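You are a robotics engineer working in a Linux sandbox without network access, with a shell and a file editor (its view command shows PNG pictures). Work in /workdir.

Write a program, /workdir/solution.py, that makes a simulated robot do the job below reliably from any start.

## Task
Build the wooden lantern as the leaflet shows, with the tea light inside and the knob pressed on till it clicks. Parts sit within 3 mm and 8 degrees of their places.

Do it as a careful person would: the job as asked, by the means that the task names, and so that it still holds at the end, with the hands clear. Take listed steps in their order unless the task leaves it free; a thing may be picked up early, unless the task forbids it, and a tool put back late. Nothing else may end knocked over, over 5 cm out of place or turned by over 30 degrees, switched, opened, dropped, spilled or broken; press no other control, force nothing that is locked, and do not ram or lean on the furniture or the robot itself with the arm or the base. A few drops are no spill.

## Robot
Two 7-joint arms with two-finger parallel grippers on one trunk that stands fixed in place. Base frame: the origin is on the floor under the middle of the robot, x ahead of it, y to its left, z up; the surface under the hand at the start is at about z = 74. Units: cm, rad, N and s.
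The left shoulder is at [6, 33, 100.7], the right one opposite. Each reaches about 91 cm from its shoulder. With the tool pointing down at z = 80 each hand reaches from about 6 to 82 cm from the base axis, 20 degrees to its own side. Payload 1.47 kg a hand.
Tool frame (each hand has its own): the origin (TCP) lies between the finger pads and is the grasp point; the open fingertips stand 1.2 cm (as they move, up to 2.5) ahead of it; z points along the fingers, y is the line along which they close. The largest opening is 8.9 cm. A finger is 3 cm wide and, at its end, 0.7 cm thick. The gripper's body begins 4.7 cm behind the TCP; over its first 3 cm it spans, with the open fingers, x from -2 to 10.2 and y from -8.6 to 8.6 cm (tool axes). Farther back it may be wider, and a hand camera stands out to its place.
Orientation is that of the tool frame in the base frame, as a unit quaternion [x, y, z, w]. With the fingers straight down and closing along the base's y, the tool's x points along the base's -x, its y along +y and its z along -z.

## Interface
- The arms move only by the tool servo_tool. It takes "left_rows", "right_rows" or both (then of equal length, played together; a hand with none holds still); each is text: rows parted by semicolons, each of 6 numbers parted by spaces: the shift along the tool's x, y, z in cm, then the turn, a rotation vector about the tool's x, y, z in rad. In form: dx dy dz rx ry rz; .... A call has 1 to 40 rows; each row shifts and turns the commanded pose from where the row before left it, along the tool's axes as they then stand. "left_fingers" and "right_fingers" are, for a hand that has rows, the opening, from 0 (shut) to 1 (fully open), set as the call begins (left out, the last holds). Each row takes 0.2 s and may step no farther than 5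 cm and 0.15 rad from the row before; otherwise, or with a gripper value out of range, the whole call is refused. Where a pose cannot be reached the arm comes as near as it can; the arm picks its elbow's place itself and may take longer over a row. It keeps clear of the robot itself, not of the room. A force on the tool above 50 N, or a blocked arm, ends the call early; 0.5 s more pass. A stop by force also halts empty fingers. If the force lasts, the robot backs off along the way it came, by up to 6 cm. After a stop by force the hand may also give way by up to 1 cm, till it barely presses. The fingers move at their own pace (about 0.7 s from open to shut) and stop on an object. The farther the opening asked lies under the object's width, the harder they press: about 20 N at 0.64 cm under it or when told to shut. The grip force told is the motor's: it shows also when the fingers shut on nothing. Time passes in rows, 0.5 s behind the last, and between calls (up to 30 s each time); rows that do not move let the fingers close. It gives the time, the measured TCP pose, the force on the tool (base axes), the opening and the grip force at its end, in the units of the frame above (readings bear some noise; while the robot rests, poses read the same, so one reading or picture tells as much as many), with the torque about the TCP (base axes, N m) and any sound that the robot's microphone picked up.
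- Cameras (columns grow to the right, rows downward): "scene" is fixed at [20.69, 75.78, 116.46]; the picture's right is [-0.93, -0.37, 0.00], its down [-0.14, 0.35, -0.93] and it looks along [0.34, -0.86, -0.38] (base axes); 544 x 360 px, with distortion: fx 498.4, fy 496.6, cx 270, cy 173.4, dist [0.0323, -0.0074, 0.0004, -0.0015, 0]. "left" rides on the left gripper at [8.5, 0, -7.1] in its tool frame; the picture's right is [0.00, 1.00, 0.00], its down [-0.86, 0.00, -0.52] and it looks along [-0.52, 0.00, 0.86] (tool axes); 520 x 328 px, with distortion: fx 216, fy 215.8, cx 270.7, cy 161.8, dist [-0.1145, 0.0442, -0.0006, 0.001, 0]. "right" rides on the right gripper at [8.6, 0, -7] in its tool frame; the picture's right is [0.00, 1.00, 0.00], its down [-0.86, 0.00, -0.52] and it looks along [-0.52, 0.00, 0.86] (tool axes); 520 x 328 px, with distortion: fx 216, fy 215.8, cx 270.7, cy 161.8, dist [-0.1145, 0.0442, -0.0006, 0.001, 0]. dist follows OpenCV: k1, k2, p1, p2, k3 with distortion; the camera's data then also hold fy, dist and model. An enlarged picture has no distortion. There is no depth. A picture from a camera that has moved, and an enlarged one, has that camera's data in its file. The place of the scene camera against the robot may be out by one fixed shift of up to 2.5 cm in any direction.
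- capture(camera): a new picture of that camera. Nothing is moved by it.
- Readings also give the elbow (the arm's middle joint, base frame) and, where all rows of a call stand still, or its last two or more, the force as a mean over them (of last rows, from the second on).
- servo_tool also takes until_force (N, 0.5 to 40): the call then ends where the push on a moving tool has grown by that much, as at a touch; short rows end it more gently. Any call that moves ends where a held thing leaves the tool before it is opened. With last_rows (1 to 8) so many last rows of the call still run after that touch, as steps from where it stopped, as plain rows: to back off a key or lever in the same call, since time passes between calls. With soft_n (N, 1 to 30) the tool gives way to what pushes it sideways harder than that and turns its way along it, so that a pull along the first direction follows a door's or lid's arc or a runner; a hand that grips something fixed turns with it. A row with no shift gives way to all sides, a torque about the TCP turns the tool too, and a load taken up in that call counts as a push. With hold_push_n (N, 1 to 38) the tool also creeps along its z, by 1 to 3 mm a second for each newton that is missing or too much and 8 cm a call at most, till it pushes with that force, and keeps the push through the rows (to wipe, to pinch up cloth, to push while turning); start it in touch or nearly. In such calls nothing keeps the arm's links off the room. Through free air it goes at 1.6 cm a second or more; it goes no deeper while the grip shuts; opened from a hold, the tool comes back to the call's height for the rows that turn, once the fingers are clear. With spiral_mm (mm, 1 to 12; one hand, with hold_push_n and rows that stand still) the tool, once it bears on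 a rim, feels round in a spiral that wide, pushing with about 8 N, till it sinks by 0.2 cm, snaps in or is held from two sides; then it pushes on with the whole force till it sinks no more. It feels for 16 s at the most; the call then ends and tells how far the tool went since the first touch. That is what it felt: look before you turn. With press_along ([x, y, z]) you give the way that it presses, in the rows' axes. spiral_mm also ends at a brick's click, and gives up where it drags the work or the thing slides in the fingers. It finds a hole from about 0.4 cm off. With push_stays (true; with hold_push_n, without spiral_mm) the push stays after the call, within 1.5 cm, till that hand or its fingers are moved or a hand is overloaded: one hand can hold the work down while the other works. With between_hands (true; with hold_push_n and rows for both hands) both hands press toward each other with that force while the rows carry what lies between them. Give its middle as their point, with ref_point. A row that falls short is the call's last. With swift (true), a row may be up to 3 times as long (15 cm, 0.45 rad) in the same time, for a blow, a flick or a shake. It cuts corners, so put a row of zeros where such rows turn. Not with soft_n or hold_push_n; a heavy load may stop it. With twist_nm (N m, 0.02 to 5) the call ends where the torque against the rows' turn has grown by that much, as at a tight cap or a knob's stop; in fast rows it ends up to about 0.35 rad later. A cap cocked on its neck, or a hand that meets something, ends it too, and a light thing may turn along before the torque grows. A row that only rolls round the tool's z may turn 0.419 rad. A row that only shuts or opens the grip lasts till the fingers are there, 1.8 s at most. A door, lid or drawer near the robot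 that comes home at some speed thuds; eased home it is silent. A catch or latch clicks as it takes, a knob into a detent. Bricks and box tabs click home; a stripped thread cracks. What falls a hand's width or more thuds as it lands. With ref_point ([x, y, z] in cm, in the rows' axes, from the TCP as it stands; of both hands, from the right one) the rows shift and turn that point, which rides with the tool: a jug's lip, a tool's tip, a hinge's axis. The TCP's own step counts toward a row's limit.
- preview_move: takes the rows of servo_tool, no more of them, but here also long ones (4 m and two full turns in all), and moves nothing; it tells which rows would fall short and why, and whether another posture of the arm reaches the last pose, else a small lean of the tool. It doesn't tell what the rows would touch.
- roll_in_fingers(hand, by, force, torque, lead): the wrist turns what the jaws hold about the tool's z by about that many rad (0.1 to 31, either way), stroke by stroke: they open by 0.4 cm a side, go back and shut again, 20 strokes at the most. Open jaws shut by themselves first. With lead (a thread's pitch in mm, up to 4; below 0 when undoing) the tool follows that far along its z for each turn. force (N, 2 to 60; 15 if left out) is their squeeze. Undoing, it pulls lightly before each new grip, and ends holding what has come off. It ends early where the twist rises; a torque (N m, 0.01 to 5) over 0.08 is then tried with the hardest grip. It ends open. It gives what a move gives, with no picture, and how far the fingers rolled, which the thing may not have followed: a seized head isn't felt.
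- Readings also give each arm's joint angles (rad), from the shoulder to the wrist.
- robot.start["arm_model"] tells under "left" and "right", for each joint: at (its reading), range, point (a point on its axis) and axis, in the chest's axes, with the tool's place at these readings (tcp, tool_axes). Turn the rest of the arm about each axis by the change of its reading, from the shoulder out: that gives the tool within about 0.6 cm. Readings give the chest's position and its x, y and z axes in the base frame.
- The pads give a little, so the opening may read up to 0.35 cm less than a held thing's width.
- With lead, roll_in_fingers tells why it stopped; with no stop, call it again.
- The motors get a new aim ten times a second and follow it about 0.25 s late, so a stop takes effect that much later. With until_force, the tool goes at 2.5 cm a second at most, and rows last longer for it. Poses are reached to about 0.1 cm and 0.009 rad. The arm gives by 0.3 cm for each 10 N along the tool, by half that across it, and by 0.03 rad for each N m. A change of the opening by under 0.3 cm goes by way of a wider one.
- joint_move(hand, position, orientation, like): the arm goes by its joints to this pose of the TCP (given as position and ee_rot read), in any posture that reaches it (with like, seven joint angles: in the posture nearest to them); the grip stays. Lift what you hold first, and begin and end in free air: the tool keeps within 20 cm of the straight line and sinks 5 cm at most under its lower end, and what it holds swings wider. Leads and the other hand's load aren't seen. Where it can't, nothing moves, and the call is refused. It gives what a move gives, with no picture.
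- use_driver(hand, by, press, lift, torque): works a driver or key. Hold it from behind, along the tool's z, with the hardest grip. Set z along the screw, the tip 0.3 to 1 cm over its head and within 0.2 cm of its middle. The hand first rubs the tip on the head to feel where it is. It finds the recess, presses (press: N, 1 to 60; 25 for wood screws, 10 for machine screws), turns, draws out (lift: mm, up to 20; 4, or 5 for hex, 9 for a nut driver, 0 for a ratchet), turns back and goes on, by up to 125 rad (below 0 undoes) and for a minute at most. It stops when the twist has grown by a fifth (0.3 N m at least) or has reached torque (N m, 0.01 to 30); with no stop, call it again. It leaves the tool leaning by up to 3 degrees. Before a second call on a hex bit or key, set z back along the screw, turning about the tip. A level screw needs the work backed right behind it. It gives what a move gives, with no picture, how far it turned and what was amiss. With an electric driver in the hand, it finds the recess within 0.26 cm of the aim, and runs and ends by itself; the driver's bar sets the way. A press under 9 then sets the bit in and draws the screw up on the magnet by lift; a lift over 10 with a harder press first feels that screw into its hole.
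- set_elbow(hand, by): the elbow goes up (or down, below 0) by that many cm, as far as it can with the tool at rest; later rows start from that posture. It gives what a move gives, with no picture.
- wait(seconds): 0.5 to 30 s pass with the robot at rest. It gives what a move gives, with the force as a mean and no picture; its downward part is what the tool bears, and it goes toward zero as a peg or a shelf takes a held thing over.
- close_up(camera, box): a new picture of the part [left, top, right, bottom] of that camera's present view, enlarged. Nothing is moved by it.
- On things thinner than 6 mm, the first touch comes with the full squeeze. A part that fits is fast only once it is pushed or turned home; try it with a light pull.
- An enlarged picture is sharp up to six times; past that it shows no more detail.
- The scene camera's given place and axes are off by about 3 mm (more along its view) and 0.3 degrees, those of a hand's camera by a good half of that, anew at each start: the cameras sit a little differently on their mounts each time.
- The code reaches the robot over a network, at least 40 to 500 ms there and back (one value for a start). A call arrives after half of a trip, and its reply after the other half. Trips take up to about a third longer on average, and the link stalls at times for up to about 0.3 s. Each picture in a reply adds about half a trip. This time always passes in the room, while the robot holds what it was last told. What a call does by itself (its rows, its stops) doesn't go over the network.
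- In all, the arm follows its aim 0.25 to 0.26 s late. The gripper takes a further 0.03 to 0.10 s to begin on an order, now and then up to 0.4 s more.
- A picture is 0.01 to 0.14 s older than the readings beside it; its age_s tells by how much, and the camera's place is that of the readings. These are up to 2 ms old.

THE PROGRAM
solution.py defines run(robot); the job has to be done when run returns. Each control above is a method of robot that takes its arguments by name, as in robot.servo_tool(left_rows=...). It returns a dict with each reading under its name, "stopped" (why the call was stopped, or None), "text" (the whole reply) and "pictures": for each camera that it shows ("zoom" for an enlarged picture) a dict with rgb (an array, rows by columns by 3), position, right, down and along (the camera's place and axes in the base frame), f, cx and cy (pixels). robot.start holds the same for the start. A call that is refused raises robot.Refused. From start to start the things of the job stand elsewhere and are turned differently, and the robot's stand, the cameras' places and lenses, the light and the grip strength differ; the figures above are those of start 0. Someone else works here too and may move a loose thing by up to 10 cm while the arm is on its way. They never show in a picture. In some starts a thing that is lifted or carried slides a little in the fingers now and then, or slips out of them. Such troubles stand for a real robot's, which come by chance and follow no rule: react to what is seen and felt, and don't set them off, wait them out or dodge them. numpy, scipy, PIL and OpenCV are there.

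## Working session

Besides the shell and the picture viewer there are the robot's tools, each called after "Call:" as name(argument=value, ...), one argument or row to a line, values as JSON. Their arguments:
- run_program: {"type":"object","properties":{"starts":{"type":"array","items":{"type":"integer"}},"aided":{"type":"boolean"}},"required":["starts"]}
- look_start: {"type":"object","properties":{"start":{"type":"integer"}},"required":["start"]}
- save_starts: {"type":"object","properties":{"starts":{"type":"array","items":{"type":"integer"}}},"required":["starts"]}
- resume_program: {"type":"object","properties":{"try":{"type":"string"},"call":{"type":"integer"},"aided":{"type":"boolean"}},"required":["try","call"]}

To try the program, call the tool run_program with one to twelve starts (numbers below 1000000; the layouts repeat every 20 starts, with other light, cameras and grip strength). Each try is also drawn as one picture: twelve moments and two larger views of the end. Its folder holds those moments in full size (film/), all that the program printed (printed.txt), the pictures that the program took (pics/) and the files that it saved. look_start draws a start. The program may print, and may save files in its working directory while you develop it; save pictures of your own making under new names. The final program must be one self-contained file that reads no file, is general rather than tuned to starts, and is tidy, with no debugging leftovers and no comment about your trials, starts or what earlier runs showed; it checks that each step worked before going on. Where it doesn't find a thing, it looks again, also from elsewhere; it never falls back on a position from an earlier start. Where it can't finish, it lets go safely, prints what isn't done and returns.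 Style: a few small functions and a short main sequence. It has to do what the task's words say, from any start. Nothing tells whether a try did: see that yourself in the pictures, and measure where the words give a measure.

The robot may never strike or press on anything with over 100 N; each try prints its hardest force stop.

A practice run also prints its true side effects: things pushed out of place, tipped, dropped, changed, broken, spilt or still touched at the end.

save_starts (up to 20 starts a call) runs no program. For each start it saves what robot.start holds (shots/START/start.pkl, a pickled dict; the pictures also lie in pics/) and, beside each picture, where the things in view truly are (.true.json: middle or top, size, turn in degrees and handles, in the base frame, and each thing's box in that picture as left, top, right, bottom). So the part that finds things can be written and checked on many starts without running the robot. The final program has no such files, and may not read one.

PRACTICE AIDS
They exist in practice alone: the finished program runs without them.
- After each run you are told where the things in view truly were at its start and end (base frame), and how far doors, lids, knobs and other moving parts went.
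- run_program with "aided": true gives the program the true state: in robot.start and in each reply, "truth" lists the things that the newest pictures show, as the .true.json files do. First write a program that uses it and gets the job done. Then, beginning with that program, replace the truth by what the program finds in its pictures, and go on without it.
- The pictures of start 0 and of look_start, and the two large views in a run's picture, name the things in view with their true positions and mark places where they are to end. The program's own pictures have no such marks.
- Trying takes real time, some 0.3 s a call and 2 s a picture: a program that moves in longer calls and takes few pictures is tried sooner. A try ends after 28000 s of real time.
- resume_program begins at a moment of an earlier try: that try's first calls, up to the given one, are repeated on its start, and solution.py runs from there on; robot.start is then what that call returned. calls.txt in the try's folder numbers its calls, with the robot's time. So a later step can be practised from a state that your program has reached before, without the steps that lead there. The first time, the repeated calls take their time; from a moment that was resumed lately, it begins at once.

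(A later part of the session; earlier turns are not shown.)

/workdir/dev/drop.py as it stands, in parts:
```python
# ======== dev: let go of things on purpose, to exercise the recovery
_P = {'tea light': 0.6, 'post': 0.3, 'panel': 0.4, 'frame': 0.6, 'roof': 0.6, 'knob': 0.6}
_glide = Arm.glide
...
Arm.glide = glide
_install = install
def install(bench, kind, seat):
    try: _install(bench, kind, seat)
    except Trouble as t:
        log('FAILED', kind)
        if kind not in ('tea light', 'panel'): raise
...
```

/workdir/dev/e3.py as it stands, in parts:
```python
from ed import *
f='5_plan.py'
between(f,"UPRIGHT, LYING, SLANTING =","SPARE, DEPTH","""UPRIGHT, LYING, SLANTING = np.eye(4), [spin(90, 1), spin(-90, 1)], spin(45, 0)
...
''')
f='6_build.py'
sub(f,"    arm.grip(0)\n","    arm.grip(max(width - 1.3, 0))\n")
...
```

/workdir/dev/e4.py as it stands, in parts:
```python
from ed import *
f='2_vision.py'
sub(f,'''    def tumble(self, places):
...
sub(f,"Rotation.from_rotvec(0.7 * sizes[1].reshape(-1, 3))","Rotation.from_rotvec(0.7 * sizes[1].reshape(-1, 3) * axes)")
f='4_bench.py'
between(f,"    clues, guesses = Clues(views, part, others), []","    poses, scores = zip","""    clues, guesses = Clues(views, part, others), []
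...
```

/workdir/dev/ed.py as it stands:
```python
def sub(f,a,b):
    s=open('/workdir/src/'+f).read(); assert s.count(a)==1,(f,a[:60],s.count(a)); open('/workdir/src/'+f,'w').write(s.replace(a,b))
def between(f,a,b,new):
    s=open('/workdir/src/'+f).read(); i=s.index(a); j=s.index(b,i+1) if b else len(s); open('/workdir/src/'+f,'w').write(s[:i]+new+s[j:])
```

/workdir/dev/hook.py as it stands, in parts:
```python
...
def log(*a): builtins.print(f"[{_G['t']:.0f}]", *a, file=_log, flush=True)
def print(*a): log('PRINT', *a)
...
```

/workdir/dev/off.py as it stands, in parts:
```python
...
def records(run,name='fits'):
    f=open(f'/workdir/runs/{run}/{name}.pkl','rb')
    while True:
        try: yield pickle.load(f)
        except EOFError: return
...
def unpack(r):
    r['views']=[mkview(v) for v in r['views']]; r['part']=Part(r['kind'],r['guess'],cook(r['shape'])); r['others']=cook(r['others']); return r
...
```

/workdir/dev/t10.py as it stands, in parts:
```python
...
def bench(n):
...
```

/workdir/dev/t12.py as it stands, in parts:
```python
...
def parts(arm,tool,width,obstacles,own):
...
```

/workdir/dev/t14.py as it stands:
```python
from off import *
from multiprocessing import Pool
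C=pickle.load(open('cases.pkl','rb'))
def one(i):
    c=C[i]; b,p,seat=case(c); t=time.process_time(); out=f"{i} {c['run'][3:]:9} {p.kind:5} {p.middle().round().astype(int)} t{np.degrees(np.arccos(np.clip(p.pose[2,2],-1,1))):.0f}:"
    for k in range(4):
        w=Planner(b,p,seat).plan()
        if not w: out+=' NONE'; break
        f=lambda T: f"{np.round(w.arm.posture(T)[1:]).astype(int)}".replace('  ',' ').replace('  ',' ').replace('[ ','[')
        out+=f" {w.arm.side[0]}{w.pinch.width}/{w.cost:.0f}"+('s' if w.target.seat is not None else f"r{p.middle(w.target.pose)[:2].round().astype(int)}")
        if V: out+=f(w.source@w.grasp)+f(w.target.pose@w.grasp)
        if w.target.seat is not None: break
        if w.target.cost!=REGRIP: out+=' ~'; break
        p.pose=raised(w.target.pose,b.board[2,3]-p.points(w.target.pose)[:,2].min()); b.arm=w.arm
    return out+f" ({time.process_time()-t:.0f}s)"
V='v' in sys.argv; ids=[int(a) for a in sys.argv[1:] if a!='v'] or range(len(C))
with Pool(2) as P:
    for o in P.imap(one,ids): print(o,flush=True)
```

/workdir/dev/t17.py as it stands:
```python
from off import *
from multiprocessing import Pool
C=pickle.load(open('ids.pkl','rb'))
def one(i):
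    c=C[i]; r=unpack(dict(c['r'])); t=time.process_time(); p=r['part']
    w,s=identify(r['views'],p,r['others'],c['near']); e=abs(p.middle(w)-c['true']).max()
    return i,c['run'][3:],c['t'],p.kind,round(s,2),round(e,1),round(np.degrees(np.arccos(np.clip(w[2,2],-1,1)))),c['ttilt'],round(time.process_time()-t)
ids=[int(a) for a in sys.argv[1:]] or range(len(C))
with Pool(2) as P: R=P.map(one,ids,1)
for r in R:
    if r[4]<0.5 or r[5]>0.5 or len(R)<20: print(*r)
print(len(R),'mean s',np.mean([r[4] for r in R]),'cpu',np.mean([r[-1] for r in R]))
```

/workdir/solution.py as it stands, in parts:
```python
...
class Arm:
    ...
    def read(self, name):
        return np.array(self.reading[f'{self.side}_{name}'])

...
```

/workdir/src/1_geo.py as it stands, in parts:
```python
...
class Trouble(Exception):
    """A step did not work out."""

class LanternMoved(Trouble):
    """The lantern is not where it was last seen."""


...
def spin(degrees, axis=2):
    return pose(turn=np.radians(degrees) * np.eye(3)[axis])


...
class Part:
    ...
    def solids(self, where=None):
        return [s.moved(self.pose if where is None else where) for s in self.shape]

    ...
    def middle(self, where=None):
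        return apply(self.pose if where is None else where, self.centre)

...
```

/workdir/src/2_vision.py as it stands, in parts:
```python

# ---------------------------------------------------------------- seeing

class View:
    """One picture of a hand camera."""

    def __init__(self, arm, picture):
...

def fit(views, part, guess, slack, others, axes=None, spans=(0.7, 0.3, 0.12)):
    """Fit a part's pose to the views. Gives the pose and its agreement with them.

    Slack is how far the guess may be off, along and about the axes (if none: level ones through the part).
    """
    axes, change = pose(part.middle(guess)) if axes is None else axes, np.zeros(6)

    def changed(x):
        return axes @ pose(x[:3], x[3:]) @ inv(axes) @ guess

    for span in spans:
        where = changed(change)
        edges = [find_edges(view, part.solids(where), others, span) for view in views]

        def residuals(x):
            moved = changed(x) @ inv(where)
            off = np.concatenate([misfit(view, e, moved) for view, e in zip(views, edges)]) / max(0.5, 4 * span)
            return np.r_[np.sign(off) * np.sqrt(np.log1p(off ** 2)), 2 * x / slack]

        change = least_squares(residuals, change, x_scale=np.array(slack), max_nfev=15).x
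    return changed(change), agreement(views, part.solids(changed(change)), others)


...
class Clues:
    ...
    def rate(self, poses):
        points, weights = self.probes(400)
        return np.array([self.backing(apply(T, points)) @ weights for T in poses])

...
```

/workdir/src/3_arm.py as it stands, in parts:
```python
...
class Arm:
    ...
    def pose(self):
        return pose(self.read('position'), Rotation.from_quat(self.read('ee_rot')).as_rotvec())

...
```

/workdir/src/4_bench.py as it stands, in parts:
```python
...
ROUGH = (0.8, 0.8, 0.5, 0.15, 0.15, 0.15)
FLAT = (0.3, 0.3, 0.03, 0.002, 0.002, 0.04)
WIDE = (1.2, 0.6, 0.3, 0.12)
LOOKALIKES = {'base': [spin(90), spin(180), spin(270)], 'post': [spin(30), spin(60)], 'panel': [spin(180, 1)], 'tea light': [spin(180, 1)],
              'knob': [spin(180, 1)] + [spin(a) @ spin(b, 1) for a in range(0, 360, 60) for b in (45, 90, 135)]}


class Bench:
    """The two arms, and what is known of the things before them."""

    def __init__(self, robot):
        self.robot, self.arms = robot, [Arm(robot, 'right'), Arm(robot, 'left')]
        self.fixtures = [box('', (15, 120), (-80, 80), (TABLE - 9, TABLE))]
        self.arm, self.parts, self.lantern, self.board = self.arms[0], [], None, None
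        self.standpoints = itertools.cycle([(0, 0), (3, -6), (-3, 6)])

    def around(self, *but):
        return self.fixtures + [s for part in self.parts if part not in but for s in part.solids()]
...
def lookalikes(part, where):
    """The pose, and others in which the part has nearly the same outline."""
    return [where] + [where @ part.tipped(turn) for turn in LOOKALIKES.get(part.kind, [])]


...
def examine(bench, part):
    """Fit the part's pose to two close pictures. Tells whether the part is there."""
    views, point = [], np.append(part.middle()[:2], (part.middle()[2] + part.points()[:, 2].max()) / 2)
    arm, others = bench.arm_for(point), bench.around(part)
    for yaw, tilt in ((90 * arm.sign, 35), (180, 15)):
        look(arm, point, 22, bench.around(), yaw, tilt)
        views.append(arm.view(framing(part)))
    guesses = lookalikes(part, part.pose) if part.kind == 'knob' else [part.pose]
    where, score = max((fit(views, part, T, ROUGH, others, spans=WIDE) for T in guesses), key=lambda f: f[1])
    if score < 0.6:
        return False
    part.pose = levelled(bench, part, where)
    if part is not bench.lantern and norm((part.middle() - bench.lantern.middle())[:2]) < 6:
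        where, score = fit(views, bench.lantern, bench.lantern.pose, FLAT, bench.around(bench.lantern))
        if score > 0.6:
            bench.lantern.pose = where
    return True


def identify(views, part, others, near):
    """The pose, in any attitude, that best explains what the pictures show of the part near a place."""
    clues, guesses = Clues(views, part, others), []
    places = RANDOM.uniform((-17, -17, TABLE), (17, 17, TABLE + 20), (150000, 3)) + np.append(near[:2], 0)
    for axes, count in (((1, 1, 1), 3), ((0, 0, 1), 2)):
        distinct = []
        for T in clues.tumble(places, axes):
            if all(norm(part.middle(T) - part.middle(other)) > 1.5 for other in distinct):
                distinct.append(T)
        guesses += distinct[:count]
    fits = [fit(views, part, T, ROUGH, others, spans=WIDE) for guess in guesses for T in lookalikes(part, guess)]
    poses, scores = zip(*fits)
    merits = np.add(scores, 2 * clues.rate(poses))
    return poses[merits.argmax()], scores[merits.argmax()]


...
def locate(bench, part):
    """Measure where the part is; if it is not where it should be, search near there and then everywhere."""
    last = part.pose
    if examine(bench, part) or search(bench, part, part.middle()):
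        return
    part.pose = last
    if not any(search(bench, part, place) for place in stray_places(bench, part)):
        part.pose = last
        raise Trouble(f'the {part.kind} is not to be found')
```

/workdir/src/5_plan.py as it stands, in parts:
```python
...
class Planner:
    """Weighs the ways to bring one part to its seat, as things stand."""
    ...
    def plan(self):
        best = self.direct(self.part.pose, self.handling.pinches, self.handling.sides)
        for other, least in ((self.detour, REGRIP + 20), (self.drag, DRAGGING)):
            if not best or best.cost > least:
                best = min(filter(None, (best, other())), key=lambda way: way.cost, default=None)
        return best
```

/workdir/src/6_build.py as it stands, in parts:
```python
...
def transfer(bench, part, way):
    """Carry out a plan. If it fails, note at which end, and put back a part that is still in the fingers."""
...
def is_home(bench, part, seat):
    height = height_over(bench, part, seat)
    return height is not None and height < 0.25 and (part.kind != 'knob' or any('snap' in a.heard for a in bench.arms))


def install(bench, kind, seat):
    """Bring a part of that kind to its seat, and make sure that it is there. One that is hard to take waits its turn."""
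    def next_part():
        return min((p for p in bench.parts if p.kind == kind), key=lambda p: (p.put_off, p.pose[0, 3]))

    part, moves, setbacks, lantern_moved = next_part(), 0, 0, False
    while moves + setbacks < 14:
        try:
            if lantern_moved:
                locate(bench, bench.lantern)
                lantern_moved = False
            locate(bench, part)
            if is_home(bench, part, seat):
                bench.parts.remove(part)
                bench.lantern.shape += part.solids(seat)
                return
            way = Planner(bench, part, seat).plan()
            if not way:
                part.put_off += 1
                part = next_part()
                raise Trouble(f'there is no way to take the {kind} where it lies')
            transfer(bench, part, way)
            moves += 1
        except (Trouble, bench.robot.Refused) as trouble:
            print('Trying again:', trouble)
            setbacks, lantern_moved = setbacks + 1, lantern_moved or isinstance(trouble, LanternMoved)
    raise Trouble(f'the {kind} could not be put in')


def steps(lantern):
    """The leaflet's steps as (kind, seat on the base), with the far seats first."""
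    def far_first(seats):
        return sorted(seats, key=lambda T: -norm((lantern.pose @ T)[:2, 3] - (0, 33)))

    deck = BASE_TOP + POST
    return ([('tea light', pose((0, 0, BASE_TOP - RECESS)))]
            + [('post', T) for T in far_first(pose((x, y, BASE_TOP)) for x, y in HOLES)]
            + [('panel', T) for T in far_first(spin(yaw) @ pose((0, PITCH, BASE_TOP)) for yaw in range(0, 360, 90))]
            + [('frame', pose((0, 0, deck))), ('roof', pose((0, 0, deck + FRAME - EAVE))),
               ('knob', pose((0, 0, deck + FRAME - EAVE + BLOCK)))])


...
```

View /workdir/v/a.png

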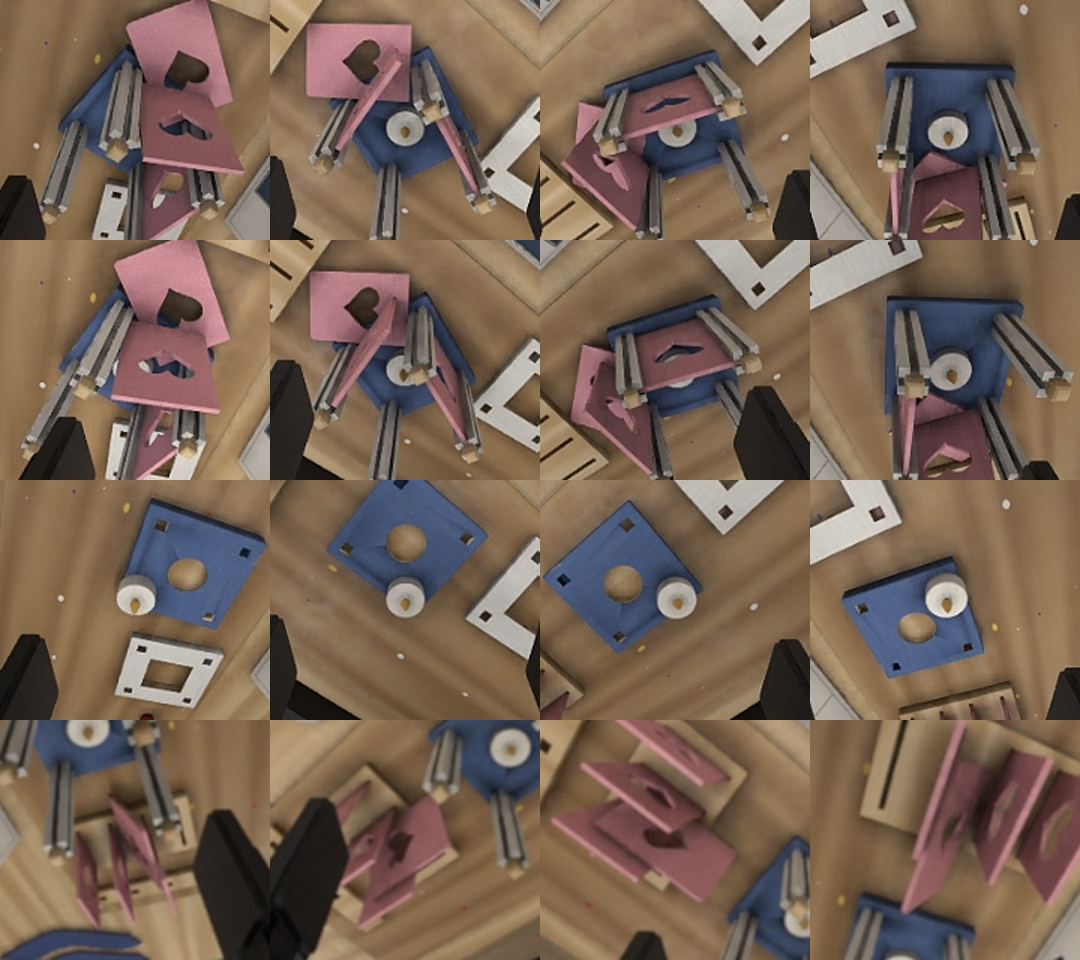

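```bash
cd /workdir/dev && cat > e5.py <<'EOF'
from ed import *
f='4_bench.py'
between(f,"LOOKALIKES = {","\n\nclass Bench","""LOOKALIKES = {'base': [spin(90), spin(180), spin(270)], 'post': [spin(30), spin(60)], 'panel': [spin(180, 1)],
              'tea light': [pose((0, 0, -2)) @ spin(180, 1)],
              'knob': [spin(180, 1)] + [spin(a) @ spin(b, 1) for a in range(0, 360, 60) for b in (45, 90, 135)]}
NEARBY = [pose((x, y, 0)) @ spin(yaw) for x in (0, -2, 2) for y in (0, -2, 2) for yaw in (0, -18, 18)]
""")
sub(f,"""    guesses = lookalikes(part, part.pose) if part.kind == 'knob' else [part.pose]
    where, score = max((fit(views, part, T, ROUGH, others, spans=WIDE) for T in guesses), key=lambda f: f[1])
""","""    guesses = {'knob': lookalikes(part, part.pose), 'base': part.pose @ NEARBY}.get(part.kind, [part.pose])
    where, score = max((fit(views, part, T, ROUGH, others, spans=WIDE) for T in guesses), key=lambda f: f[1])
""")
sub(f,"    fits = [fit(views, part, T, ROUGH, others, spans=WIDE) for guess in guesses for T in lookalikes(part, guess)]\n    poses, scores = zip(*fits)\n    merits = np.add(scores, 2 * clues.rate(poses))",
"""    spans = WIDE if part.kind in ('base', 'frame', 'roof') else FINE
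    poses, scores = zip(*[fit(views, part, T, ROUGH, others, spans=spans) for G in guesses for T in lookalikes(part, G)])
    merits = np.add(scores, 2 * clues.rate(poses)) + [0.05 * T[2, 2] for T in poses]""")
sub(f,"WIDE = (1.2, 0.6, 0.3, 0.12)\n","")
f='2_vision.py'
sub(f,"spans=(0.7, 0.3, 0.12)):","spans=FINE):")
sub(f,"# ---------------------------------------------------------------- seeing\n","# ---------------------------------------------------------------- seeing\n\nFINE, WIDE = (0.7, 0.3, 0.12), (1.2, 0.6, 0.3, 0.12)\n\n")
EOF
python3 e5.py; python3 t17.py 20 31 40 48 49 50 65 66 68 77 78 79; python3 - <<'EOF'
from off import *
C=pickle.load(open('ids.pkl','rb')); S=list(records('017_start22','states'))[-1]; L=[T for k,T,s in S['parts'] if k=='base'][0]; print(L[:3,3])
r=unpack(dict(C[35]['r'])); t=time.time()
F=[fit(r['views'][1:3],r['part'],T,ROUGH,r['others'],spans=WIDE) for T in L@NEARBY]
print(sorted([(round(s,2),*w[:3,3].round(1).tolist()) for w,s in F])[::-1][:5],time.time()-t)
EOF
```

```text
20 _start20 2593 frame 0.75 0.0 0 0 4
31 _start22 206 tea light 0.93 0.0 1 0 4
40 _start23 757 panel 0.57 0.3 91 90 5
48 _start23 5718 roof 0.92 0.0 1 0 4
49 _start23 5769 roof 0.89 0.1 0 0 4
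50 _start23 5841 roof 0.16 1.5 113 138 4
65 _start26 1143 frame 0.85 0.1 0 0 4
66 _start26 1252 roof 0.91 0.1 8 8 3
68 _start26 2048 roof 0.3 0.3 58 53 4
77 _start35 822 panel 0.68 1.0 126 42 5
78 _start35 886 panel 0.35 1.1 6 42 5
79 _start35 919 panel 0.1 1.4 5 42 4
12 mean s 0.6174999999999999 cpu 4.166666666666667
[ 44.85 -11.21  74.92]
[(np.float64(0.81), 42.9, -12.4, 74.9), (np.float64(0.81), 42.8, -12.4, 74.9), (np.float64(0.78), 42.9, -12.4, 74.9), (np.float64(0.73), 42.9, -12.4, 74.9), (np.float64(0.37), 42.7, -12.4, 74.7)] 9.607873678207397
```

```bash
cd /workdir/dev && cat > e6.py <<'EOF'
from ed import *
f='4_bench.py'
sub(f,"(((1, 1, 1), 3), ((0, 0, 1), 2))","(((1, 1, 1), 6), ((0, 0, 1), 2))")
sub(f,"if all(norm(part.middle(T) - part.middle(other)) > 1.5 for other in distinct):","if all(norm(part.middle(T) - part.middle(U)) + 3 * norm((T - U)[:3, 2]) > 1.5 for U in distinct):")
EOF
python3 e6.py; python3 t17.py 50 50 50 68 68 68 77 78 79 77 78 79 40 40 43 44 45 34
```

```text
50 _start23 5841 roof 0.79 0.1 138 138 5
50 _start23 5841 roof 0.79 0.1 138 138 5
50 _start23 5841 roof 0.85 0.1 137 138 5
68 _start26 2048 roof 0.89 0.1 53 53 5
68 _start26 2048 roof 0.46 0.3 63 53 5
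68 _start26 2048 roof 0.46 0.3 63 53 5
77 _start35 822 panel 0.74 1.0 126 42 5
78 _start35 886 panel 0.56 1.7 107 42 5
79 _start35 919 panel 0.74 0.8 53 42 5
77 _start35 822 panel 0.68 1.0 126 42 5
78 _start35 886 panel 0.33 1.9 20 42 6
79 _start35 919 panel 0.61 1.0 125 42 5
40 _start23 757 panel 0.66 0.3 91 90 5
40 _start23 757 panel 0.66 0.3 91 90 6
43 _start23 1381 panel 0.39 0.1 30 30 5
44 _start23 1416 panel 0.47 0.2 30 30 5
45 _start23 1482 panel 0.29 1.2 42 30 6
34 _start22 1301 panel 0.53 0.7 11 6 6
18 mean s 0.6055555555555555 cpu 5.222222222222222
```

```bash
cd /workdir/dev && cat > e7.py <<'EOF'
from ed import *
sub('1_geo.py','''class LanternMoved(Trouble):''','''class Stuck(Trouble):
    """A part cannot be found or cannot be reached, and asking again will hardly change that."""


class LanternMoved(Trouble):''')
sub('4_bench.py',"raise Trouble(f'the {part.kind} is not to be found')","raise Stuck(f'the {part.kind} is not to be found')")
between('6_build.py',"    part, moves, setbacks, lantern_moved","def steps(",'''    part, patience, last_trouble = next_part(), 20, None
    while patience > 0:
        patience -= 1
        try:
            if isinstance(last_trouble, LanternMoved):
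                locate(bench, bench.lantern)
            last_trouble = None
            locate(bench, part)
            if is_home(bench, part, seat):
                bench.parts.remove(part)
                bench.lantern.shape += part.solids(seat)
                return
            transfer(bench, part, Planner(bench, part, seat).plan())
        except (Trouble, bench.robot.Refused) as trouble:
            print('Trying again:', trouble)
            last_trouble = trouble
            if isinstance(trouble, Stuck):
                part.put_off += 1
                part, patience = next_part(), patience - 4
    raise Trouble(f'the {kind} could not be put in')


''')
sub('5_plan.py',"""default=None)
        return best
""","""default=None)
        if not best:
            raise Stuck(f'there is no way to take the {self.part.kind} where it lies')
        return best
""")
s=open('drop.py').read()
s=s.replace("_P = {'tea light': 0.6, 'post': 0.3, 'panel': 0.4, 'frame': 0.6, 'roof': 0.6, 'knob': 0.6}","_P = {'tea light': 0.1, 'post': 0.12, 'panel': 0.5, 'frame': 0.3, 'roof': 0.5, 'knob': 0.2}")
s=s[:s.index("_install = install")]+'''_install = install
def install(bench, kind, seat):
    try: _install(bench, kind, seat)
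    except Trouble as t: log('FAILED', kind); raise
'''
open('drop.py','w').write(s)
s=open('t14.py').read()
s=s.replace("        w=Planner(b,p,seat).plan()\n        if not w: out+=' NONE'; break","        try: w=Planner(b,p,seat).plan()\n        except Stuck: out+=' NONE'; break")
open('t14.py','w').write(s)
EOF
python3 e7.py; cd ..; ./mk.sh dev/hook.py dev/drop.py; python3 -m pyflakes solution.py 2>&1 | head; cat dev/sum.py
```

```text
python3.13: No module named pyflakes
import sys,re,glob,numpy as np
for d in sys.argv[1:]:
    print('==',d.split('/')[-1])
    for l in open(d+'/log.txt'):
        l=l.rstrip(); show=False
        m=re.search(r'call \d+ (\w+) (\w+) . s=([\d.]+) d=\[(.*?)\] \[(.*?)\]',l)
        if m:
            sc=float(m[3]); dd=np.array(m[4].split(),float); rr=np.array(m[5].split(),float)
            if m[1] in('find_rack','identify') or (m[1]=='examine' and m[2]=='base'): continue
            show=sc<0.62 or (m[1] in('take_aim','take') and (abs(dd).max()>(0.45 if m[2]=='base' else 0.25) or abs(rr).max()>2.5)) or (m[1]=='examine' and abs(dd).max()>1.5)
        elif 'plan ' in l: show=float(re.search(r'cost ([\d.]+)',l)[1])>30
        elif 'calibrate' in l: show=float(re.search(r'\] ([\d.]+) \[',l)[1])<0.7
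        elif l.startswith('['): show=not re.search('snap',l) and not re.search(r'stop \d+ (enter|press_home|lower)',l)
        elif 'rror' in l or 'Trouble' in l: show=True
        if show: print(re.sub(r' +',' ',l).replace('[ ','[').replace('; the commanded pose',' |').split(' |')[0].replace('the force on the tool changed by as much as was asked','FORCE').replace('stopped in row','row')[:185])
```

Call:
run_program(
  starts=[25,28,29,30,31,34],
  aided=true,
)

```text
start 25: the program ran to its end; ended at 1014 s after 529 calls; force stops 0; side effects: none; picture: runs/018_start25/film.png
truly, at the start (base frame, cm): battery tea light middle [54.8, 5.7, 76.8], turned -107.0 degrees; lantern post middle [37.5, 28.0, 81.3], turned -90.0 degrees; lantern post middle [42.5, 28.0, 81.3], turned -90.0 degrees; lantern post middle [47.5, 28.0, 81.3], turned -90.0 degrees; lantern post middle [52.5, 28.0, 81.3], turned -90.0 degrees; lantern panel middle [39.0, 16.0, 80.1], turned -90.0 degrees; lantern panel middle [43.0, 16.0, 80.1], turned -90.0 degrees; lantern panel middle [47.0, 16.0, 80.1], turned -90.0 degrees; lantern panel middle [51.0, 16.0, 80.1], turned -90.0 degrees; lantern frame middle [29.8, -9.5, 75.5], turned -44.0 degrees; lantern roof middle [33.3, -33.8, 78.0], turned 17.0 degrees; lantern knob middle [54.8, -34.3, 76.2], turned 48.0 degrees; lantern base middle [45.0, -1.5, 75.8], turned -90.0 degrees; lantern project board middle [41.0, -1.5, 75.1], turned -90.0 degrees; lantern leaflet middle [71.4, -14.1, 87.3], turned -84.0 degrees
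truly, at the end (base frame, cm): battery tea light middle [44.8, -1.7, 78.0], turned -45.0 degrees; lantern post middle [49.0, -5.8, 81.9], turned -90.0 degrees; lantern post middle [49.0, 2.6, 81.9], turned -90.0 degrees; lantern post middle [40.6, -5.9, 81.9], turned 179.0 degrees; lantern post middle [40.6, 2.5, 81.9], turned -88.0 degrees; lantern panel middle [49.0, -1.7, 81.9], turned -90.0 degrees; lantern panel middle [44.8, -5.9, 81.9], turned 0.0 degrees; lantern panel middle [44.9, 2.5, 81.9], turned 0.0 degrees; lantern panel middle [40.7, -1.7, 81.9], turned -90.0 degrees; lantern frame middle [44.8, -1.6, 87.8], turned -90.0 degrees; lantern roof middle [44.8, -1.6, 90.7], turned 1.0 degrees; lantern knob middle [44.8, -1.6, 94.1], turned 122.0 degrees

start 28: the program ran to its end; ended at 743 s after 429 calls; force stops 0; side effects: none; picture: runs/018_start28/film.png
truly, at the start (base frame, cm): battery tea light middle [65.8, -16.7, 76.8], turned 56.0 degrees; lantern post middle [47.5, 13.0, 81.3], turned -90.0 degrees; lantern post middle [52.5, 13.0, 81.3], turned -90.0 degrees; lantern post middle [57.5, 13.0, 81.3], turned -90.0 degrees; lantern post middle [62.5, 13.0, 81.3], turned -90.0 degrees; lantern panel middle [49.0, 1.0, 80.1], turned -90.0 degrees; lantern panel middle [53.0, 1.0, 80.1], turned -90.0 degrees; lantern panel middle [57.0, 1.0, 80.1], turned -90.0 degrees; lantern panel middle [61.0, 1.0, 80.1], turned -90.0 degrees; lantern frame middle [38.0, -19.1, 75.5], turned -85.0 degrees; lantern roof middle [52.9, -51.4, 78.0], turned 158.0 degrees; lantern knob middle [77.6, -51.0, 75.3], turned 36.0 degrees; lantern base middle [55.0, -16.5, 75.8], turned -90.0 degrees; lantern project board middle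 [51.0, -16.5, 75.1], turned -90.0 degrees
truly, at the end (base frame, cm): battery tea light middle [55.0, -16.4, 78.0], turned 48.0 degrees; lantern post middle [59.3, -20.6, 81.9], turned -90.0 degrees; lantern post middle [59.3, -12.2, 81.9], turned -90.0 degrees; lantern post middle [50.8, -20.6, 81.9], turned 179.0 degrees; lantern post middle [50.9, -12.2, 81.9], turned -180.0 degrees; lantern panel middle [59.2, -16.3, 81.9], turned -89.0 degrees; lantern panel middle [55.1, -20.6, 81.9], turned 180.0 degrees; lantern panel middle [55.1, -12.1, 81.9], turned 180.0 degrees; lantern panel middle [50.8, -16.3, 81.9], turned -90.0 degrees; lantern frame middle [55.1, -16.4, 87.8], turned -90.0 degrees; lantern roof middle [55.1, -16.4, 90.7], turned 180.0 degrees; lantern knob middle [55.1, -16.4, 94.1], turned -152.0 degrees

start 29: the program ran to its end; ended at 935 s after 477 calls; force stops 0; side effects: none; picture: runs/018_start29/film.png
truly, at the start (base frame, cm): battery tea light middle [28.1, -27.4, 76.8], turned 131.0 degrees; lantern post middle [37.5, 13.0, 81.3], turned -90.0 degrees; lantern post middle [42.5, 13.0, 81.3], turned -90.0 degrees; lantern post middle [47.5, 13.0, 81.3], turned -90.0 degrees; lantern post middle [52.5, 13.0, 81.3], turned -90.0 degrees; lantern panel middle [39.0, 1.0, 80.1], turned -90.0 degrees; lantern panel middle [43.0, 1.0, 80.1], turned -90.0 degrees; lantern panel middle [47.0, 1.0, 80.1], turned -90.0 degrees; lantern panel middle [51.0, 1.0, 80.1], turned -90.0 degrees; lantern frame middle [48.5, -32.5, 75.5], turned -86.0 degrees; lantern roof middle [29.1, -18.1, 78.0], turned -2.0 degrees; lantern knob middle [38.5, -51.3, 76.2], turned 2.0 degrees; lantern project board middle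 [41.0, -16.5, 75.1], turned -90.0 degrees; lantern base middle [45.0, -16.5, 75.8], turned -90.0 degrees; lantern leaflet middle [71.6, -28.2, 87.3], turned -80.0 degrees; blue sock middle [64.9, 29.5, 74.4], its own corners (two of the hem, then the upper outer ends) [[50.8, 33.3, 74.5], [64.1, 23.0, 74.5], [80.1, 30.2, 74.6], [77.4, 35.3, 74.7]], the middle of its top edge [62.1, 30.0, 74.1], 100% lying open
truly, at the end (base frame, cm): battery tea light middle [45.2, -16.3, 78.0], turned 166.0 degrees; lantern post middle [49.3, -20.5, 81.9], turned 179.0 degrees; lantern post middle [40.9, -20.4, 81.9], turned -91.0 degrees; lantern post middle [49.5, -12.2, 81.9], turned 179.0 degrees; lantern post middle [41.0, -12.1, 81.9], turned -92.0 degrees; lantern panel middle [45.2, -20.5, 81.9], turned 179.0 degrees; lantern panel middle [49.4, -16.3, 81.9], turned -91.0 degrees; lantern panel middle [41.0, -16.2, 81.9], turned -90.0 degrees; lantern panel middle [45.3, -12.2, 81.9], turned 179.0 degrees; lantern frame middle [45.2, -16.3, 87.8], turned -90.0 degrees; lantern roof middle [45.2, -16.3, 90.7], turned -90.0 degrees; lantern knob middle [45.2, -16.3, 94.1], turned 51.0 degrees; lantern base middle [45.2, -16.3, 75.8], turned -91.0 degrees; lantern project board middle [41.0, -16.5, 75.1], turned -90.0 degrees

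start 30: the program ran to its end; ended at 840 s after 471 calls; force stops 0; side effects: none; picture: runs/018_start30/film.png
truly, at the start (base frame, cm): battery tea light middle [49.9, -9.1, 76.8], turned 12.0 degrees; lantern post middle [57.5, 33.0, 81.3], turned -90.0 degrees; lantern post middle [62.5, 33.0, 81.3], turned -90.0 degrees; lantern post middle [67.5, 33.0, 81.3], turned -90.0 degrees; lantern post middle [72.5, 33.0, 81.3], turned -90.0 degrees; lantern panel middle [59.0, 21.0, 80.1], turned -90.0 degrees; lantern panel middle [63.0, 21.0, 80.1], turned -90.0 degrees; lantern panel middle [67.0, 21.0, 80.1], turned -90.0 degrees; lantern panel middle [71.0, 21.0, 80.1], turned -90.0 degrees; lantern frame middle [68.5, -12.5, 75.5], turned -86.0 degrees; lantern roof middle [53.3, -30.2, 78.0], turned -53.0 degrees; lantern knob middle [75.7, 0.5, 76.2], turned -128.0 degrees; lantern base middle [65.0, 3.5, 75.8], turned -90.0 degrees; lantern project board middle [61.0, 3.5, 75.1], turned -90.0 degrees
truly, at the end (base frame, cm): battery tea light middle [65.2, 3.6, 78.0], turned 27.0 degrees; lantern post middle [69.4, -0.7, 81.9], turned -93.0 degrees; lantern post middle [69.5, 7.7, 81.9], turned -91.0 degrees; lantern post middle [60.9, -0.6, 81.9], turned -90.0 degrees; lantern post middle [61.0, 7.8, 81.9], turned -91.0 degrees; lantern panel middle [69.5, 3.6, 81.9], turned 89.0 degrees; lantern panel middle [65.2, -0.7, 81.9], turned 180.0 degrees; lantern panel middle [65.3, 7.8, 81.9], turned 0.0 degrees; lantern panel middle [61.0, 3.6, 81.9], turned -90.0 degrees; lantern frame middle [65.2, 3.5, 87.8], turned 179.0 degrees; lantern roof middle [65.1, 3.4, 90.7], turned -91.0 degrees; lantern knob middle [65.1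, 3.4, 94.1], turned -45.0 degrees

start 31: the program ran to its end; ended at 848 s after 449 calls; force stops 0; side effects: none; picture: runs/018_start31/film.png
truly, at the start (base frame, cm): battery tea light middle [55.2, -33.3, 76.8], turned -108.0 degrees; lantern post middle [52.5, 13.0, 81.3], turned -90.0 degrees; lantern post middle [57.5, 13.0, 81.3], turned -90.0 degrees; lantern post middle [62.5, 13.0, 81.3], turned -90.0 degrees; lantern post middle [67.5, 13.0, 81.3], turned -90.0 degrees; lantern panel middle [54.0, 1.0, 80.1], turned -90.0 degrees; lantern panel middle [58.0, 1.0, 80.1], turned -90.0 degrees; lantern panel middle [62.0, 1.0, 80.1], turned -90.0 degrees; lantern panel middle [66.0, 1.0, 80.1], turned -90.0 degrees; lantern frame middle [44.9, -4.4, 75.5], turned 100.0 degrees; lantern roof middle [66.1, -29.2, 78.0], turned -91.0 degrees; lantern knob middle [47.4, -46.9, 76.2], turned -101.0 degrees; lantern project board middle [56.0, -16.5, 75.1], turned -90.0 degrees; lantern base middle [60.0, -16.5, 75.8], turned -90.0 degrees
truly, at the end (base frame, cm): lantern post middle [64.3, -20.6, 81.9], turned -90.0 degrees; lantern post middle [64.3, -12.2, 81.9], turned -90.0 degrees; lantern post middle [55.8, -20.6, 81.9], turned 180.0 degrees; lantern post middle [55.9, -12.1, 81.9], turned -90.0 degrees; lantern panel middle [64.2, -16.4, 81.9], turned -90.0 degrees; lantern panel middle [60.1, -20.5, 81.9], turned 180.0 degrees; lantern panel middle [60.1, -12.2, 81.9], turned 179.0 degrees; lantern panel middle [55.9, -16.3, 81.9], turned -90.0 degrees; lantern frame middle [60.1, -16.3, 87.8], turned 90.0 degrees; lantern roof middle [60.2, -16.3, 90.7], turned 0.0 degrees; lantern knob middle [60.2, -16.3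, 94.1], turned -55.0 degrees

start 34: the program ran to its end; ended at 951 s after 504 calls; force stops 0; side effects: none; picture: runs/018_start34/film.png
truly, at the start (base frame, cm): battery tea light middle [32.0, -4.1, 76.8], turned -139.0 degrees; lantern post middle [42.5, 18.0, 81.3], turned -90.0 degrees; lantern post middle [47.5, 18.0, 81.3], turned -90.0 degrees; lantern post middle [52.5, 18.0, 81.3], turned -90.0 degrees; lantern post middle [57.5, 18.0, 81.3], turned -90.0 degrees; lantern panel middle [44.0, 6.0, 80.1], turned -90.0 degrees; lantern panel middle [48.0, 6.0, 80.1], turned -90.0 degrees; lantern panel middle [52.0, 6.0, 80.1], turned -90.0 degrees; lantern panel middle [56.0, 6.0, 80.1], turned -90.0 degrees; lantern frame middle [53.5, -27.5, 75.5], turned -86.0 degrees; lantern roof middle [37.0, -25.3, 78.0], turned 18.0 degrees; lantern knob middle [66.1, -37.6, 75.3], turned 13.0 degrees; lantern project board middle [46.0, -11.5, 75.1], turned -90.0 degrees; lantern base middle [50.0, -11.5, 75.8], turned -90.0 degrees
truly, at the end (base frame, cm): battery tea light middle [50.1, -11.5, 78.0], turned -178.0 degrees; lantern post middle [54.3, -15.8, 81.9], turned 179.0 degrees; lantern post middle [54.4, -7.3, 81.9], turned -90.0 degrees; lantern post middle [45.9, -15.7, 81.9], turned 179.0 degrees; lantern post middle [46.0, -7.3, 81.9], turned -89.0 degrees; lantern panel middle [54.4, -11.6, 81.9], turned -91.0 degrees; lantern panel middle [50.2, -15.7, 81.9], turned 180.0 degrees; lantern panel middle [50.3, -7.3, 81.9], turned 0.0 degrees; lantern panel middle [46.0, -11.6, 81.9], turned -91.0 degrees; lantern frame middle [50.2, -11.5, 87.8], turned -90.0 degrees; lantern roof middle [50.2, -11.6,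 90.7], turned -1.0 degrees; lantern knob middle [50.2, -11.6, 94.1], turned -6.0 degrees
```

```bash
cd /workdir; python3 dev/drops.py runs/018_start*; python3 dev/sum.py runs/018_start* | grep -v -E "fit#.*(examine|take )" | cut -c1-170
```

```text
== 018_start25
 499 SLIP | id s0.70 [49,15,81] e0.2 t28 | pan:l7.3/96r | pan:l7.3/124s | FINGERS DID NOT CLOSE ON | pan:r7.3/153s | 
 684 SLIP | id s0.83 [47,-22,75] e0.0 t90 | pan:l7.3/126s | pan:l0.4/4s | fra:r3.0/2s
== 018_start28
== 018_start29
== 018_start30
== 018_start31
== 018_start34
== 018_start25
[499] stop 287 cross/travel/enter [45.95, 10.02, 93.7] [-0.7, 0.5, 0.2] row 9 (left hand): the held thing left the tool
[502] PRINT Trying again: the panel slipped out of the fingers
[524] identify panel near [45.97 9.96 88.57] s=0.70 at [48.77 14.81 80.8 ] z [0.47 0.02 0.88] err [-0.13 -0.09 -0.2 ] tyaw -88.0 ttilt 28 cpu 4
[540] plan panel l w7.3 cost 96 rest pick [46 15 79] yaw 2 lean 16 [31 -26 14 13 -137] put [45 -25 77] yaw 45 lean -45 [62 -43 38 69 -114] call 308
[602] plan panel l w7.3 cost 124 seat pick [49 -21 77] yaw 45 lean -45 [63 -38 35 77 -113] put [45 5 89] yaw -90 lean 45 [35 -22 50 44 68] call 329
[637] PRINT Trying again: the fingers did not close on the panel
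[651] plan panel r w7.3 cost 153 seat pick [50 -20 77] yaw 46 lean -45 [56 24 10 93 -163] put [45 0 91] yaw 90 lean 45 [37 29 50 41 -76] call 346
[684] stop 357 cross/travel/enter [49.13, -17.32, 86.56] [0.7, -0.1, 3.1] row 7 (right hand): the held thing left the tool
[687] PRINT Trying again: the panel slipped out of the fingers
[714] identify panel near [46.63 -20.24 83.58] s=0.83 at [46.69 -22.19 75.1 ] z [0.7 0.71 -0.02] err [-0.01 0.01 -0. ] tyaw -44.0 ttilt 90 cpu 3
[730] plan panel l w7.3 cost 126 seat pick [49 -20 77] yaw 226 lean 30 [62 -42 25 68 74] put [45 0 90] yaw -90 lean -60 [62 -56 25 118 145] call 377
[1007] PRINT The lantern is built.
[1014] end real 830 cpu 126
== 018_start28
[736] PRINT The lantern is built.
[743] end real 605 cpu 46
== 018_start29
[148] identify tea light near [60.6 -10.2 76.85] s=0.19 at [74.5 -2.59 91.79] z [-0.28 -0.15 -0.95] err [46.4 24.81 14.99] tyaw 131.0 ttilt 0 cpu 4
[193] identify tea light near [29.2 -26.2 74. ] s=0.78 at [28.13 -27.31 76.83] z [0. -0.01 1. ] err [0.03 0.09 0.03] tyaw 131.0 ttilt 0 cpu 4
[928] PRINT The lantern is built.
[935] end real 733 cpu 57
== 018_start30
[97] plan knob r w2.48 cost 31 rest pick [75 0 78] yaw 203 lean -22 [61 26 1 33 -3] put [51 6 78] yaw 225 lean -22 [43 41 3 8 7] call 48
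[159] PRINT Trying again: the tea light is not where it was
[181] identify tea light near [50. -9.03 76.86] s=0.77 at [53.47 -4.74 77. ] z [0.02 -0.04 1. ] err [0.07 0.06 0.2 ] tyaw 4.0 ttilt 0 cpu 3
[757] fit#73 call 425 take_aim base r s=0.33 d=[0.07 0.09 0. ] [-0. 0. 0.3] at [65.34 3.6 75.82] tilt 0 err [0.14 0.1 0.02] tyaw -91.0 ttilt 0
[833] PRINT The lantern is built.
[840] end real 670 cpu 59
== 018_start31
[401] fit#31 call 207 take_aim post l s=0.60 d=[0.04 0.01 -0. ] [0.1 -0.4 0. ] at [55.83 -12.09 84.72] tilt 0 err [0.23 0.01 -0.08] tyaw -90.0 ttilt 0 of 15 first 0.60
[732] identify roof near [66. -29.2 78. ] s=0.96 at [60.3 -30.23 78. ] z [-0.01 0.02 1. ] err [-0.1 0.17 0. ] tyaw -88.0 ttilt 0 cpu 4
[841] PRINT The lantern is built.
[848] end real 684 cpu 55
== 018_start34
[178] fit#11 call 98 take_aim post l s=0.60 d=[-0.01 0.05 -0.06] [1.5 0.1 0. ] at [54.27 -15.62 84.66] tilt 2 err [-0.03 -0.02 -0.14] tyaw -180.0 ttilt 0 of 15 first 0.60
[728] plan knob r w2.48 cost 178 rest pick [64 -38 77] yaw 191 lean -60 [40 -16 20 -57 -1] put [36 -44 78] yaw 90 lean 30 [31 -34 23 50 -32] call 415
[762] REFUSED joint_move it found no way there; nothing moved
[762] REFUSED joint_move it found no way there; nothing moved
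[771] REFUSED joint_move it found no way there; nothing moved
[771] REFUSED joint_move it found no way there; nothing moved
[774] REFUSED joint_move it found no way there; nothing moved
[774] REFUSED joint_move it found no way there; nothing moved
[781] SOUND thud 432 grip/let_go/transfer
[783] PRINT Trying again: the right arm does not get to where it should
[816] identify knob near [35.43 -6.21 110.34] s=0.85 at [32.51 -14.99 76.19] z [-0.2 -0.25 0.95] err [0.01 -0.09 0.09] tyaw -8.0 ttilt 90 cpu 22
[850] plan knob r w2.48 cost 41 rest pick [33 -13 78] yaw 262 lean 30 [36 46 15 58 22] put [56 -44 78] yaw 270 lean -60 [54 -33 36 87 146] call 453
[944] PRINT The lantern is built.
[951] end real 793 cpu 95
```

```bash
cd /workdir; cat > dev/fn.sh <<'EOF'
t(){ awk -v a=$2 -v b=$3 '$2>=a && $2<=b' /workdir/runs/$1/trace.txt | sed 's/ \+/ /g; s/F \[[^]]*\]//; s/\[ /[/g; s/\/transfer//g; s/ servo / /' | cut -c1-170; echo; }
tf(){ awk -v a=$2 -v b=$3 '$2>=a && $2<=b' /workdir/runs/$1/trace.txt | sed 's/ \+/ /g; s/ q \[.*//; s/\[ /[/g; s/\/transfer//g; s/ servo / /' | cut -c1-170; echo; }
g(){ awk -F'[][]' -v a=$2 -v b=$3 '$2+0>=a && $2+0<=b' /workdir/runs/$1/log.txt | sed 's/ \+/ /g; s/\[ /[/g; s/the force on the tool changed by as much as was asked.*/FORCE/' | cut -c1-175; echo; }
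EOF
. dev/fn.sh; t 018_start34 726 785; t 018_start25 540 640
```

```text
413 727.2 r cross/travel/look [65.65, -37.69, 89.46]  w 8.9 0.1 q [-0.1 0.32 0.02 1.94 0.03 0.6 -0.1 ] e [21. -35. 127.]
414 728.0 r travel/look/examine [65.69, -37.64, 87.99]  w 8.9 0.0 q [-0.1 0.35 0.02 1.95 0.03 0.56 -0.11] e [21. -34. 126.]
416 741.5 r cross/travel/take [64.47, -37.96, 81.7]  w 4.51 0.1 q [-0.98 0.87 0.82 2.38 -0.15 -0.75 -0.68] e [23. -51. 117.]
417 742.4 r travel/take [64.5, -37.94, 80.85]  w 4.51 0.1 q [-0.96 0.9 0.8 2.36 -0.16 -0.76 -0.68] e [24. -52. 116.]
419 745.3 r take [64.45, -38.01, 76.56]  w 4.51 0.0 q [-0.92 1.03 0.73 2.3 -0.21 -0.82 -0.72] e [25. -52. 112.]
420 746.3 r settle/take [64.43, -38.01, 76.57]  w 4.51 0.0 q [-0.92 1.03 0.73 2.3 -0.21 -0.82 -0.72] e [25. -52. 112.]
421 747.2 r settle/take [64.43, -38.01, 76.57]  w 4.51 0.0 q [-0.92 1.03 0.73 2.3 -0.21 -0.82 -0.72] e [25. -52. 112.]
422 748.2 r settle/take [64.43, -38.0, 76.69]  w 4.51 0.0 q [-0.92 1.03 0.73 2.3 -0.22 -0.83 -0.72] e [25. -52. 112.]
423 749.2 r grip/take [64.43, -37.99, 76.64]  w 2.49 27.7 q [-0.92 1.04 0.73 2.3 -0.22 -0.83 -0.72] e [25. -53. 112.]
424 751.2 r lift [64.49, -37.95, 78.6]  w 2.49 27.9 q [-0.94 0.97 0.76 2.33 -0.2 -0.8 -0.69] e [25. -52. 114.]
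425 758.8 r cross/travel/set_down [35.85, -43.63, 80.31]  w 2.49 27.6 q [-1.51 0.89 1.14 2.04 2.75 -0.95 -1.75] e [12. -57. 117.]
426 761.8 r rise/untangle/travel [35.67, -43.57, 112.39]  w 2.49 28.3 q [-1.66 0.61 1.64 1.53 3.06 -1.66 -1.58] e [10. -50. 125.]
427 768.1 r cross/travel/set_down [35.74, -43.6, 77.81]  w 2.49 27.8 q [-1.55 1.05 1.23 2.06 2.53 -0.97 -1.58] e [12. -59. 113.]
428 771.3 r rise/untangle/travel [35.62, -43.27, 112.74]  w 2.49 28.1 q [-1.67 0.6 1.66 1.54 3.06 -1.65 -1.57] e [10. -49. 125.]
429 772.7 r cross/travel/set_down [35.7, -43.26, 112.67]  w 2.49 28.0 q [-1.66 0.6 1.66 1.53 3.05 -1.66 -1.58] e [10. -49. 125.]
430 773.6 r rise/untangle/travel [35.59, -43.63, 112.69]  w 2.49 28.6 q [-1.68 0.58 1.65 1.53 3.06 -1.65 -1.61] e [10. -49. 126.]
431 780.0 r cross/travel/set_down [35.41, -7.46, 112.01]  w 2.49 28.1 q [-0.82 0.63 1.96 1.66 2.76 -1.26 -0.48] e [20. -41. 125.]
432 781.0 r grip/let_go [35.39, -7.41, 111.99]  w 3.7 0.0 q [-0.81 0.63 1.96 1.66 2.76 -1.26 -0.48] e [20. -41. 125.]
433 782.8 r let_go [35.18, -7.38, 116.95]  w 3.7 0.0 q [-0.72 0.6 1.94 1.47 2.77 -1.4 -0.47] e [21. -39. 126.]

309 562.2 l cross/travel/take [46.16, 14.69, 90.39]  w 8.87 0.1 q [0.59 -0.16 -0.12 2.49 -0.28 0.57 -2.42] e [7. 33. 131.]
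310 563.1 l travel/take [46.15, 14.77, 90.19]  w 8.87 0.0 q [0.58 -0.15 -0.12 2.49 -0.28 0.56 -2.42] e [7. 33. 130.]
312 568.4 l take [45.89, 14.59, 79.35]  w 8.87 0.1 q [0.56 0.13 -0.14 2.56 -0.47 0.22 -2.24] e [14. 29. 129.]
313 569.3 l settle/take [45.92, 14.69, 79.37]  w 8.87 0.0 q [0.56 0.13 -0.14 2.56 -0.47 0.22 -2.24] e [14. 29. 129.]
314 570.1 l settle/take [45.92, 14.69, 79.37]  w 8.87 0.0 q [0.56 0.13 -0.14 2.56 -0.47 0.22 -2.24] e [14. 29. 129.]
315 571.0 l settle/take [45.91, 14.68, 79.23]  w 8.87 0.1 q [0.56 0.13 -0.14 2.56 -0.47 0.21 -2.24] e [14. 29. 129.]
316 572.3 l grip/take [45.91, 14.65, 79.25]  w 7.29 27.5 q [0.56 0.13 -0.14 2.56 -0.47 0.21 -2.24] e [14. 29. 129.]
317 574.3 l lift [45.86, 14.66, 81.2]  w 7.29 27.3 q [0.55 0.07 -0.12 2.56 -0.42 0.27 -2.29] e [13. 30. 130.]
318 581.9 l cross/travel/set_down [44.85, -24.89, 79.69]  w 7.29 28.5 q [0.64 1.07 0.21 1.06 0.67 1.15 -1.94] e [28. 15. 110.]
319 582.7 l travel/set_down [44.83, -24.84, 79.48]  w 7.29 28.2 q [0.64 1.07 0.22 1.06 0.67 1.15 -1.94] e [28. 16. 110.]
320 585.6 l set_down [44.87, -24.85, 77.38]  w 7.29 27.6 q [0.66 1.11 0.18 1.05 0.71 1.13 -1.97] e [28. 15. 109.]
321 586.6 l grip/let_go [44.87, -24.86, 77.42]  w 8.42 0.1 q [0.66 1.11 0.18 1.06 0.71 1.13 -1.97] e [28. 15. 109.]
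322 588.5 l let_go [44.84, -24.87, 82.41]  w 8.42 0.0 q [0.65 1.02 0.18 1.08 0.69 1.18 -1.92] e [27. 15. 112.]
323 590.9 l rise/park/use [44.0, -23.59, 105.21]  w 8.42 0.1 q [0.62 0.81 0.23 0.84 0.62 1.52 -1.61] e [26. 18. 118.]
324 593.5 joint l swing/park/use [33.92, 39.99, 109.95]  w 8.42 0.0 q [-0.23 -0.64 -0.01 2.22 -0.01 1.56 -0.76] e [-7. 30. 128.]
325 597.0 r cross/travel/look [46.99, -19.07, 90.04]  w 8.89 0.1 q [0.12 -0.02 0.24 2.26 -0.07 0.93 -1.17] e [10. -31. 130.]
326 598.8 r travel/look/examine [46.91, -19.01, 87.49]  w 8.89 0.0 q [0.12 0.02 0.24 2.29 -0.09 0.85 -1.16] e [11. -31. 130.]
328 602.5 r cross/travel/look [46.56, -22.66, 88.05]  w 8.89 0.1 q [-0.04 -0.2 0.32 2.62 -0.03 0.44 0.31] e [5. -31. 130.]
330 620.2 r rise/park/use [46.53, -22.73, 105.05]  w 8.89 0.2 q [0. -0.44 0.24 2.3 0.04 0.99 0.21] e [-2. -32. 129.]
331 622.1 joint r swing/park/use [33.99, -40.03, 110.0]  w 8.89 0.1 q [-0.23 -0.63 -0.01 2.22 -0.01 1.55 -0.76] e [-7. -30. 127.]
332 627.4 l cross/travel/take [48.99, -21.13, 88.27]  w 8.88 0.2 q [0.52 1.06 0.31 0.86 0.51 1.4 -1.79] e [30. 17. 111.]
333 629.0 l travel/take [48.93, -21.17, 79.87]  w 8.85 0.1 q [0.53 1.17 0.32 0.89 0.5 1.29 -1.87] e [30. 17. 108.]
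335 631.2 l take [48.78, -21.26, 77.25]  w 8.85 0.1 q [0.53 1.22 0.32 0.88 0.5 1.26 -1.89] e [30. 17. 106.]
336 632.0 l settle/take [48.79, -21.25, 77.28]  w 8.85 0.1 q [0.53 1.22 0.32 0.88 0.5 1.26 -1.89] e [30. 17. 106.]
337 633.5 l grip/take [48.96, -21.31, 77.7]  w 6.07 3.1 q [0.53 1.21 0.32 0.87 0.5 1.26 -1.89] e [30. 17. 106.]
338 635.0 l grip/let_go [48.93, -21.28, 77.7]  w 7.29 0.0 q [0.53 1.22 0.32 0.86 0.5 1.27 -1.88] e [30. 17. 106.]
339 636.8 l let_go [48.86, -21.47, 82.3]  w 7.29 0.0 q [0.52 1.14 0.33 0.89 0.49 1.31 -1.84] e [30. 17. 108.]
340 639.2 l rise/park/use [46.7, -18.71, 105.04]  w 7.29 0.1 q [0.47 0.83 0.39 0.81 0.49 1.61 -1.61] e [27. 20. 117.]
```

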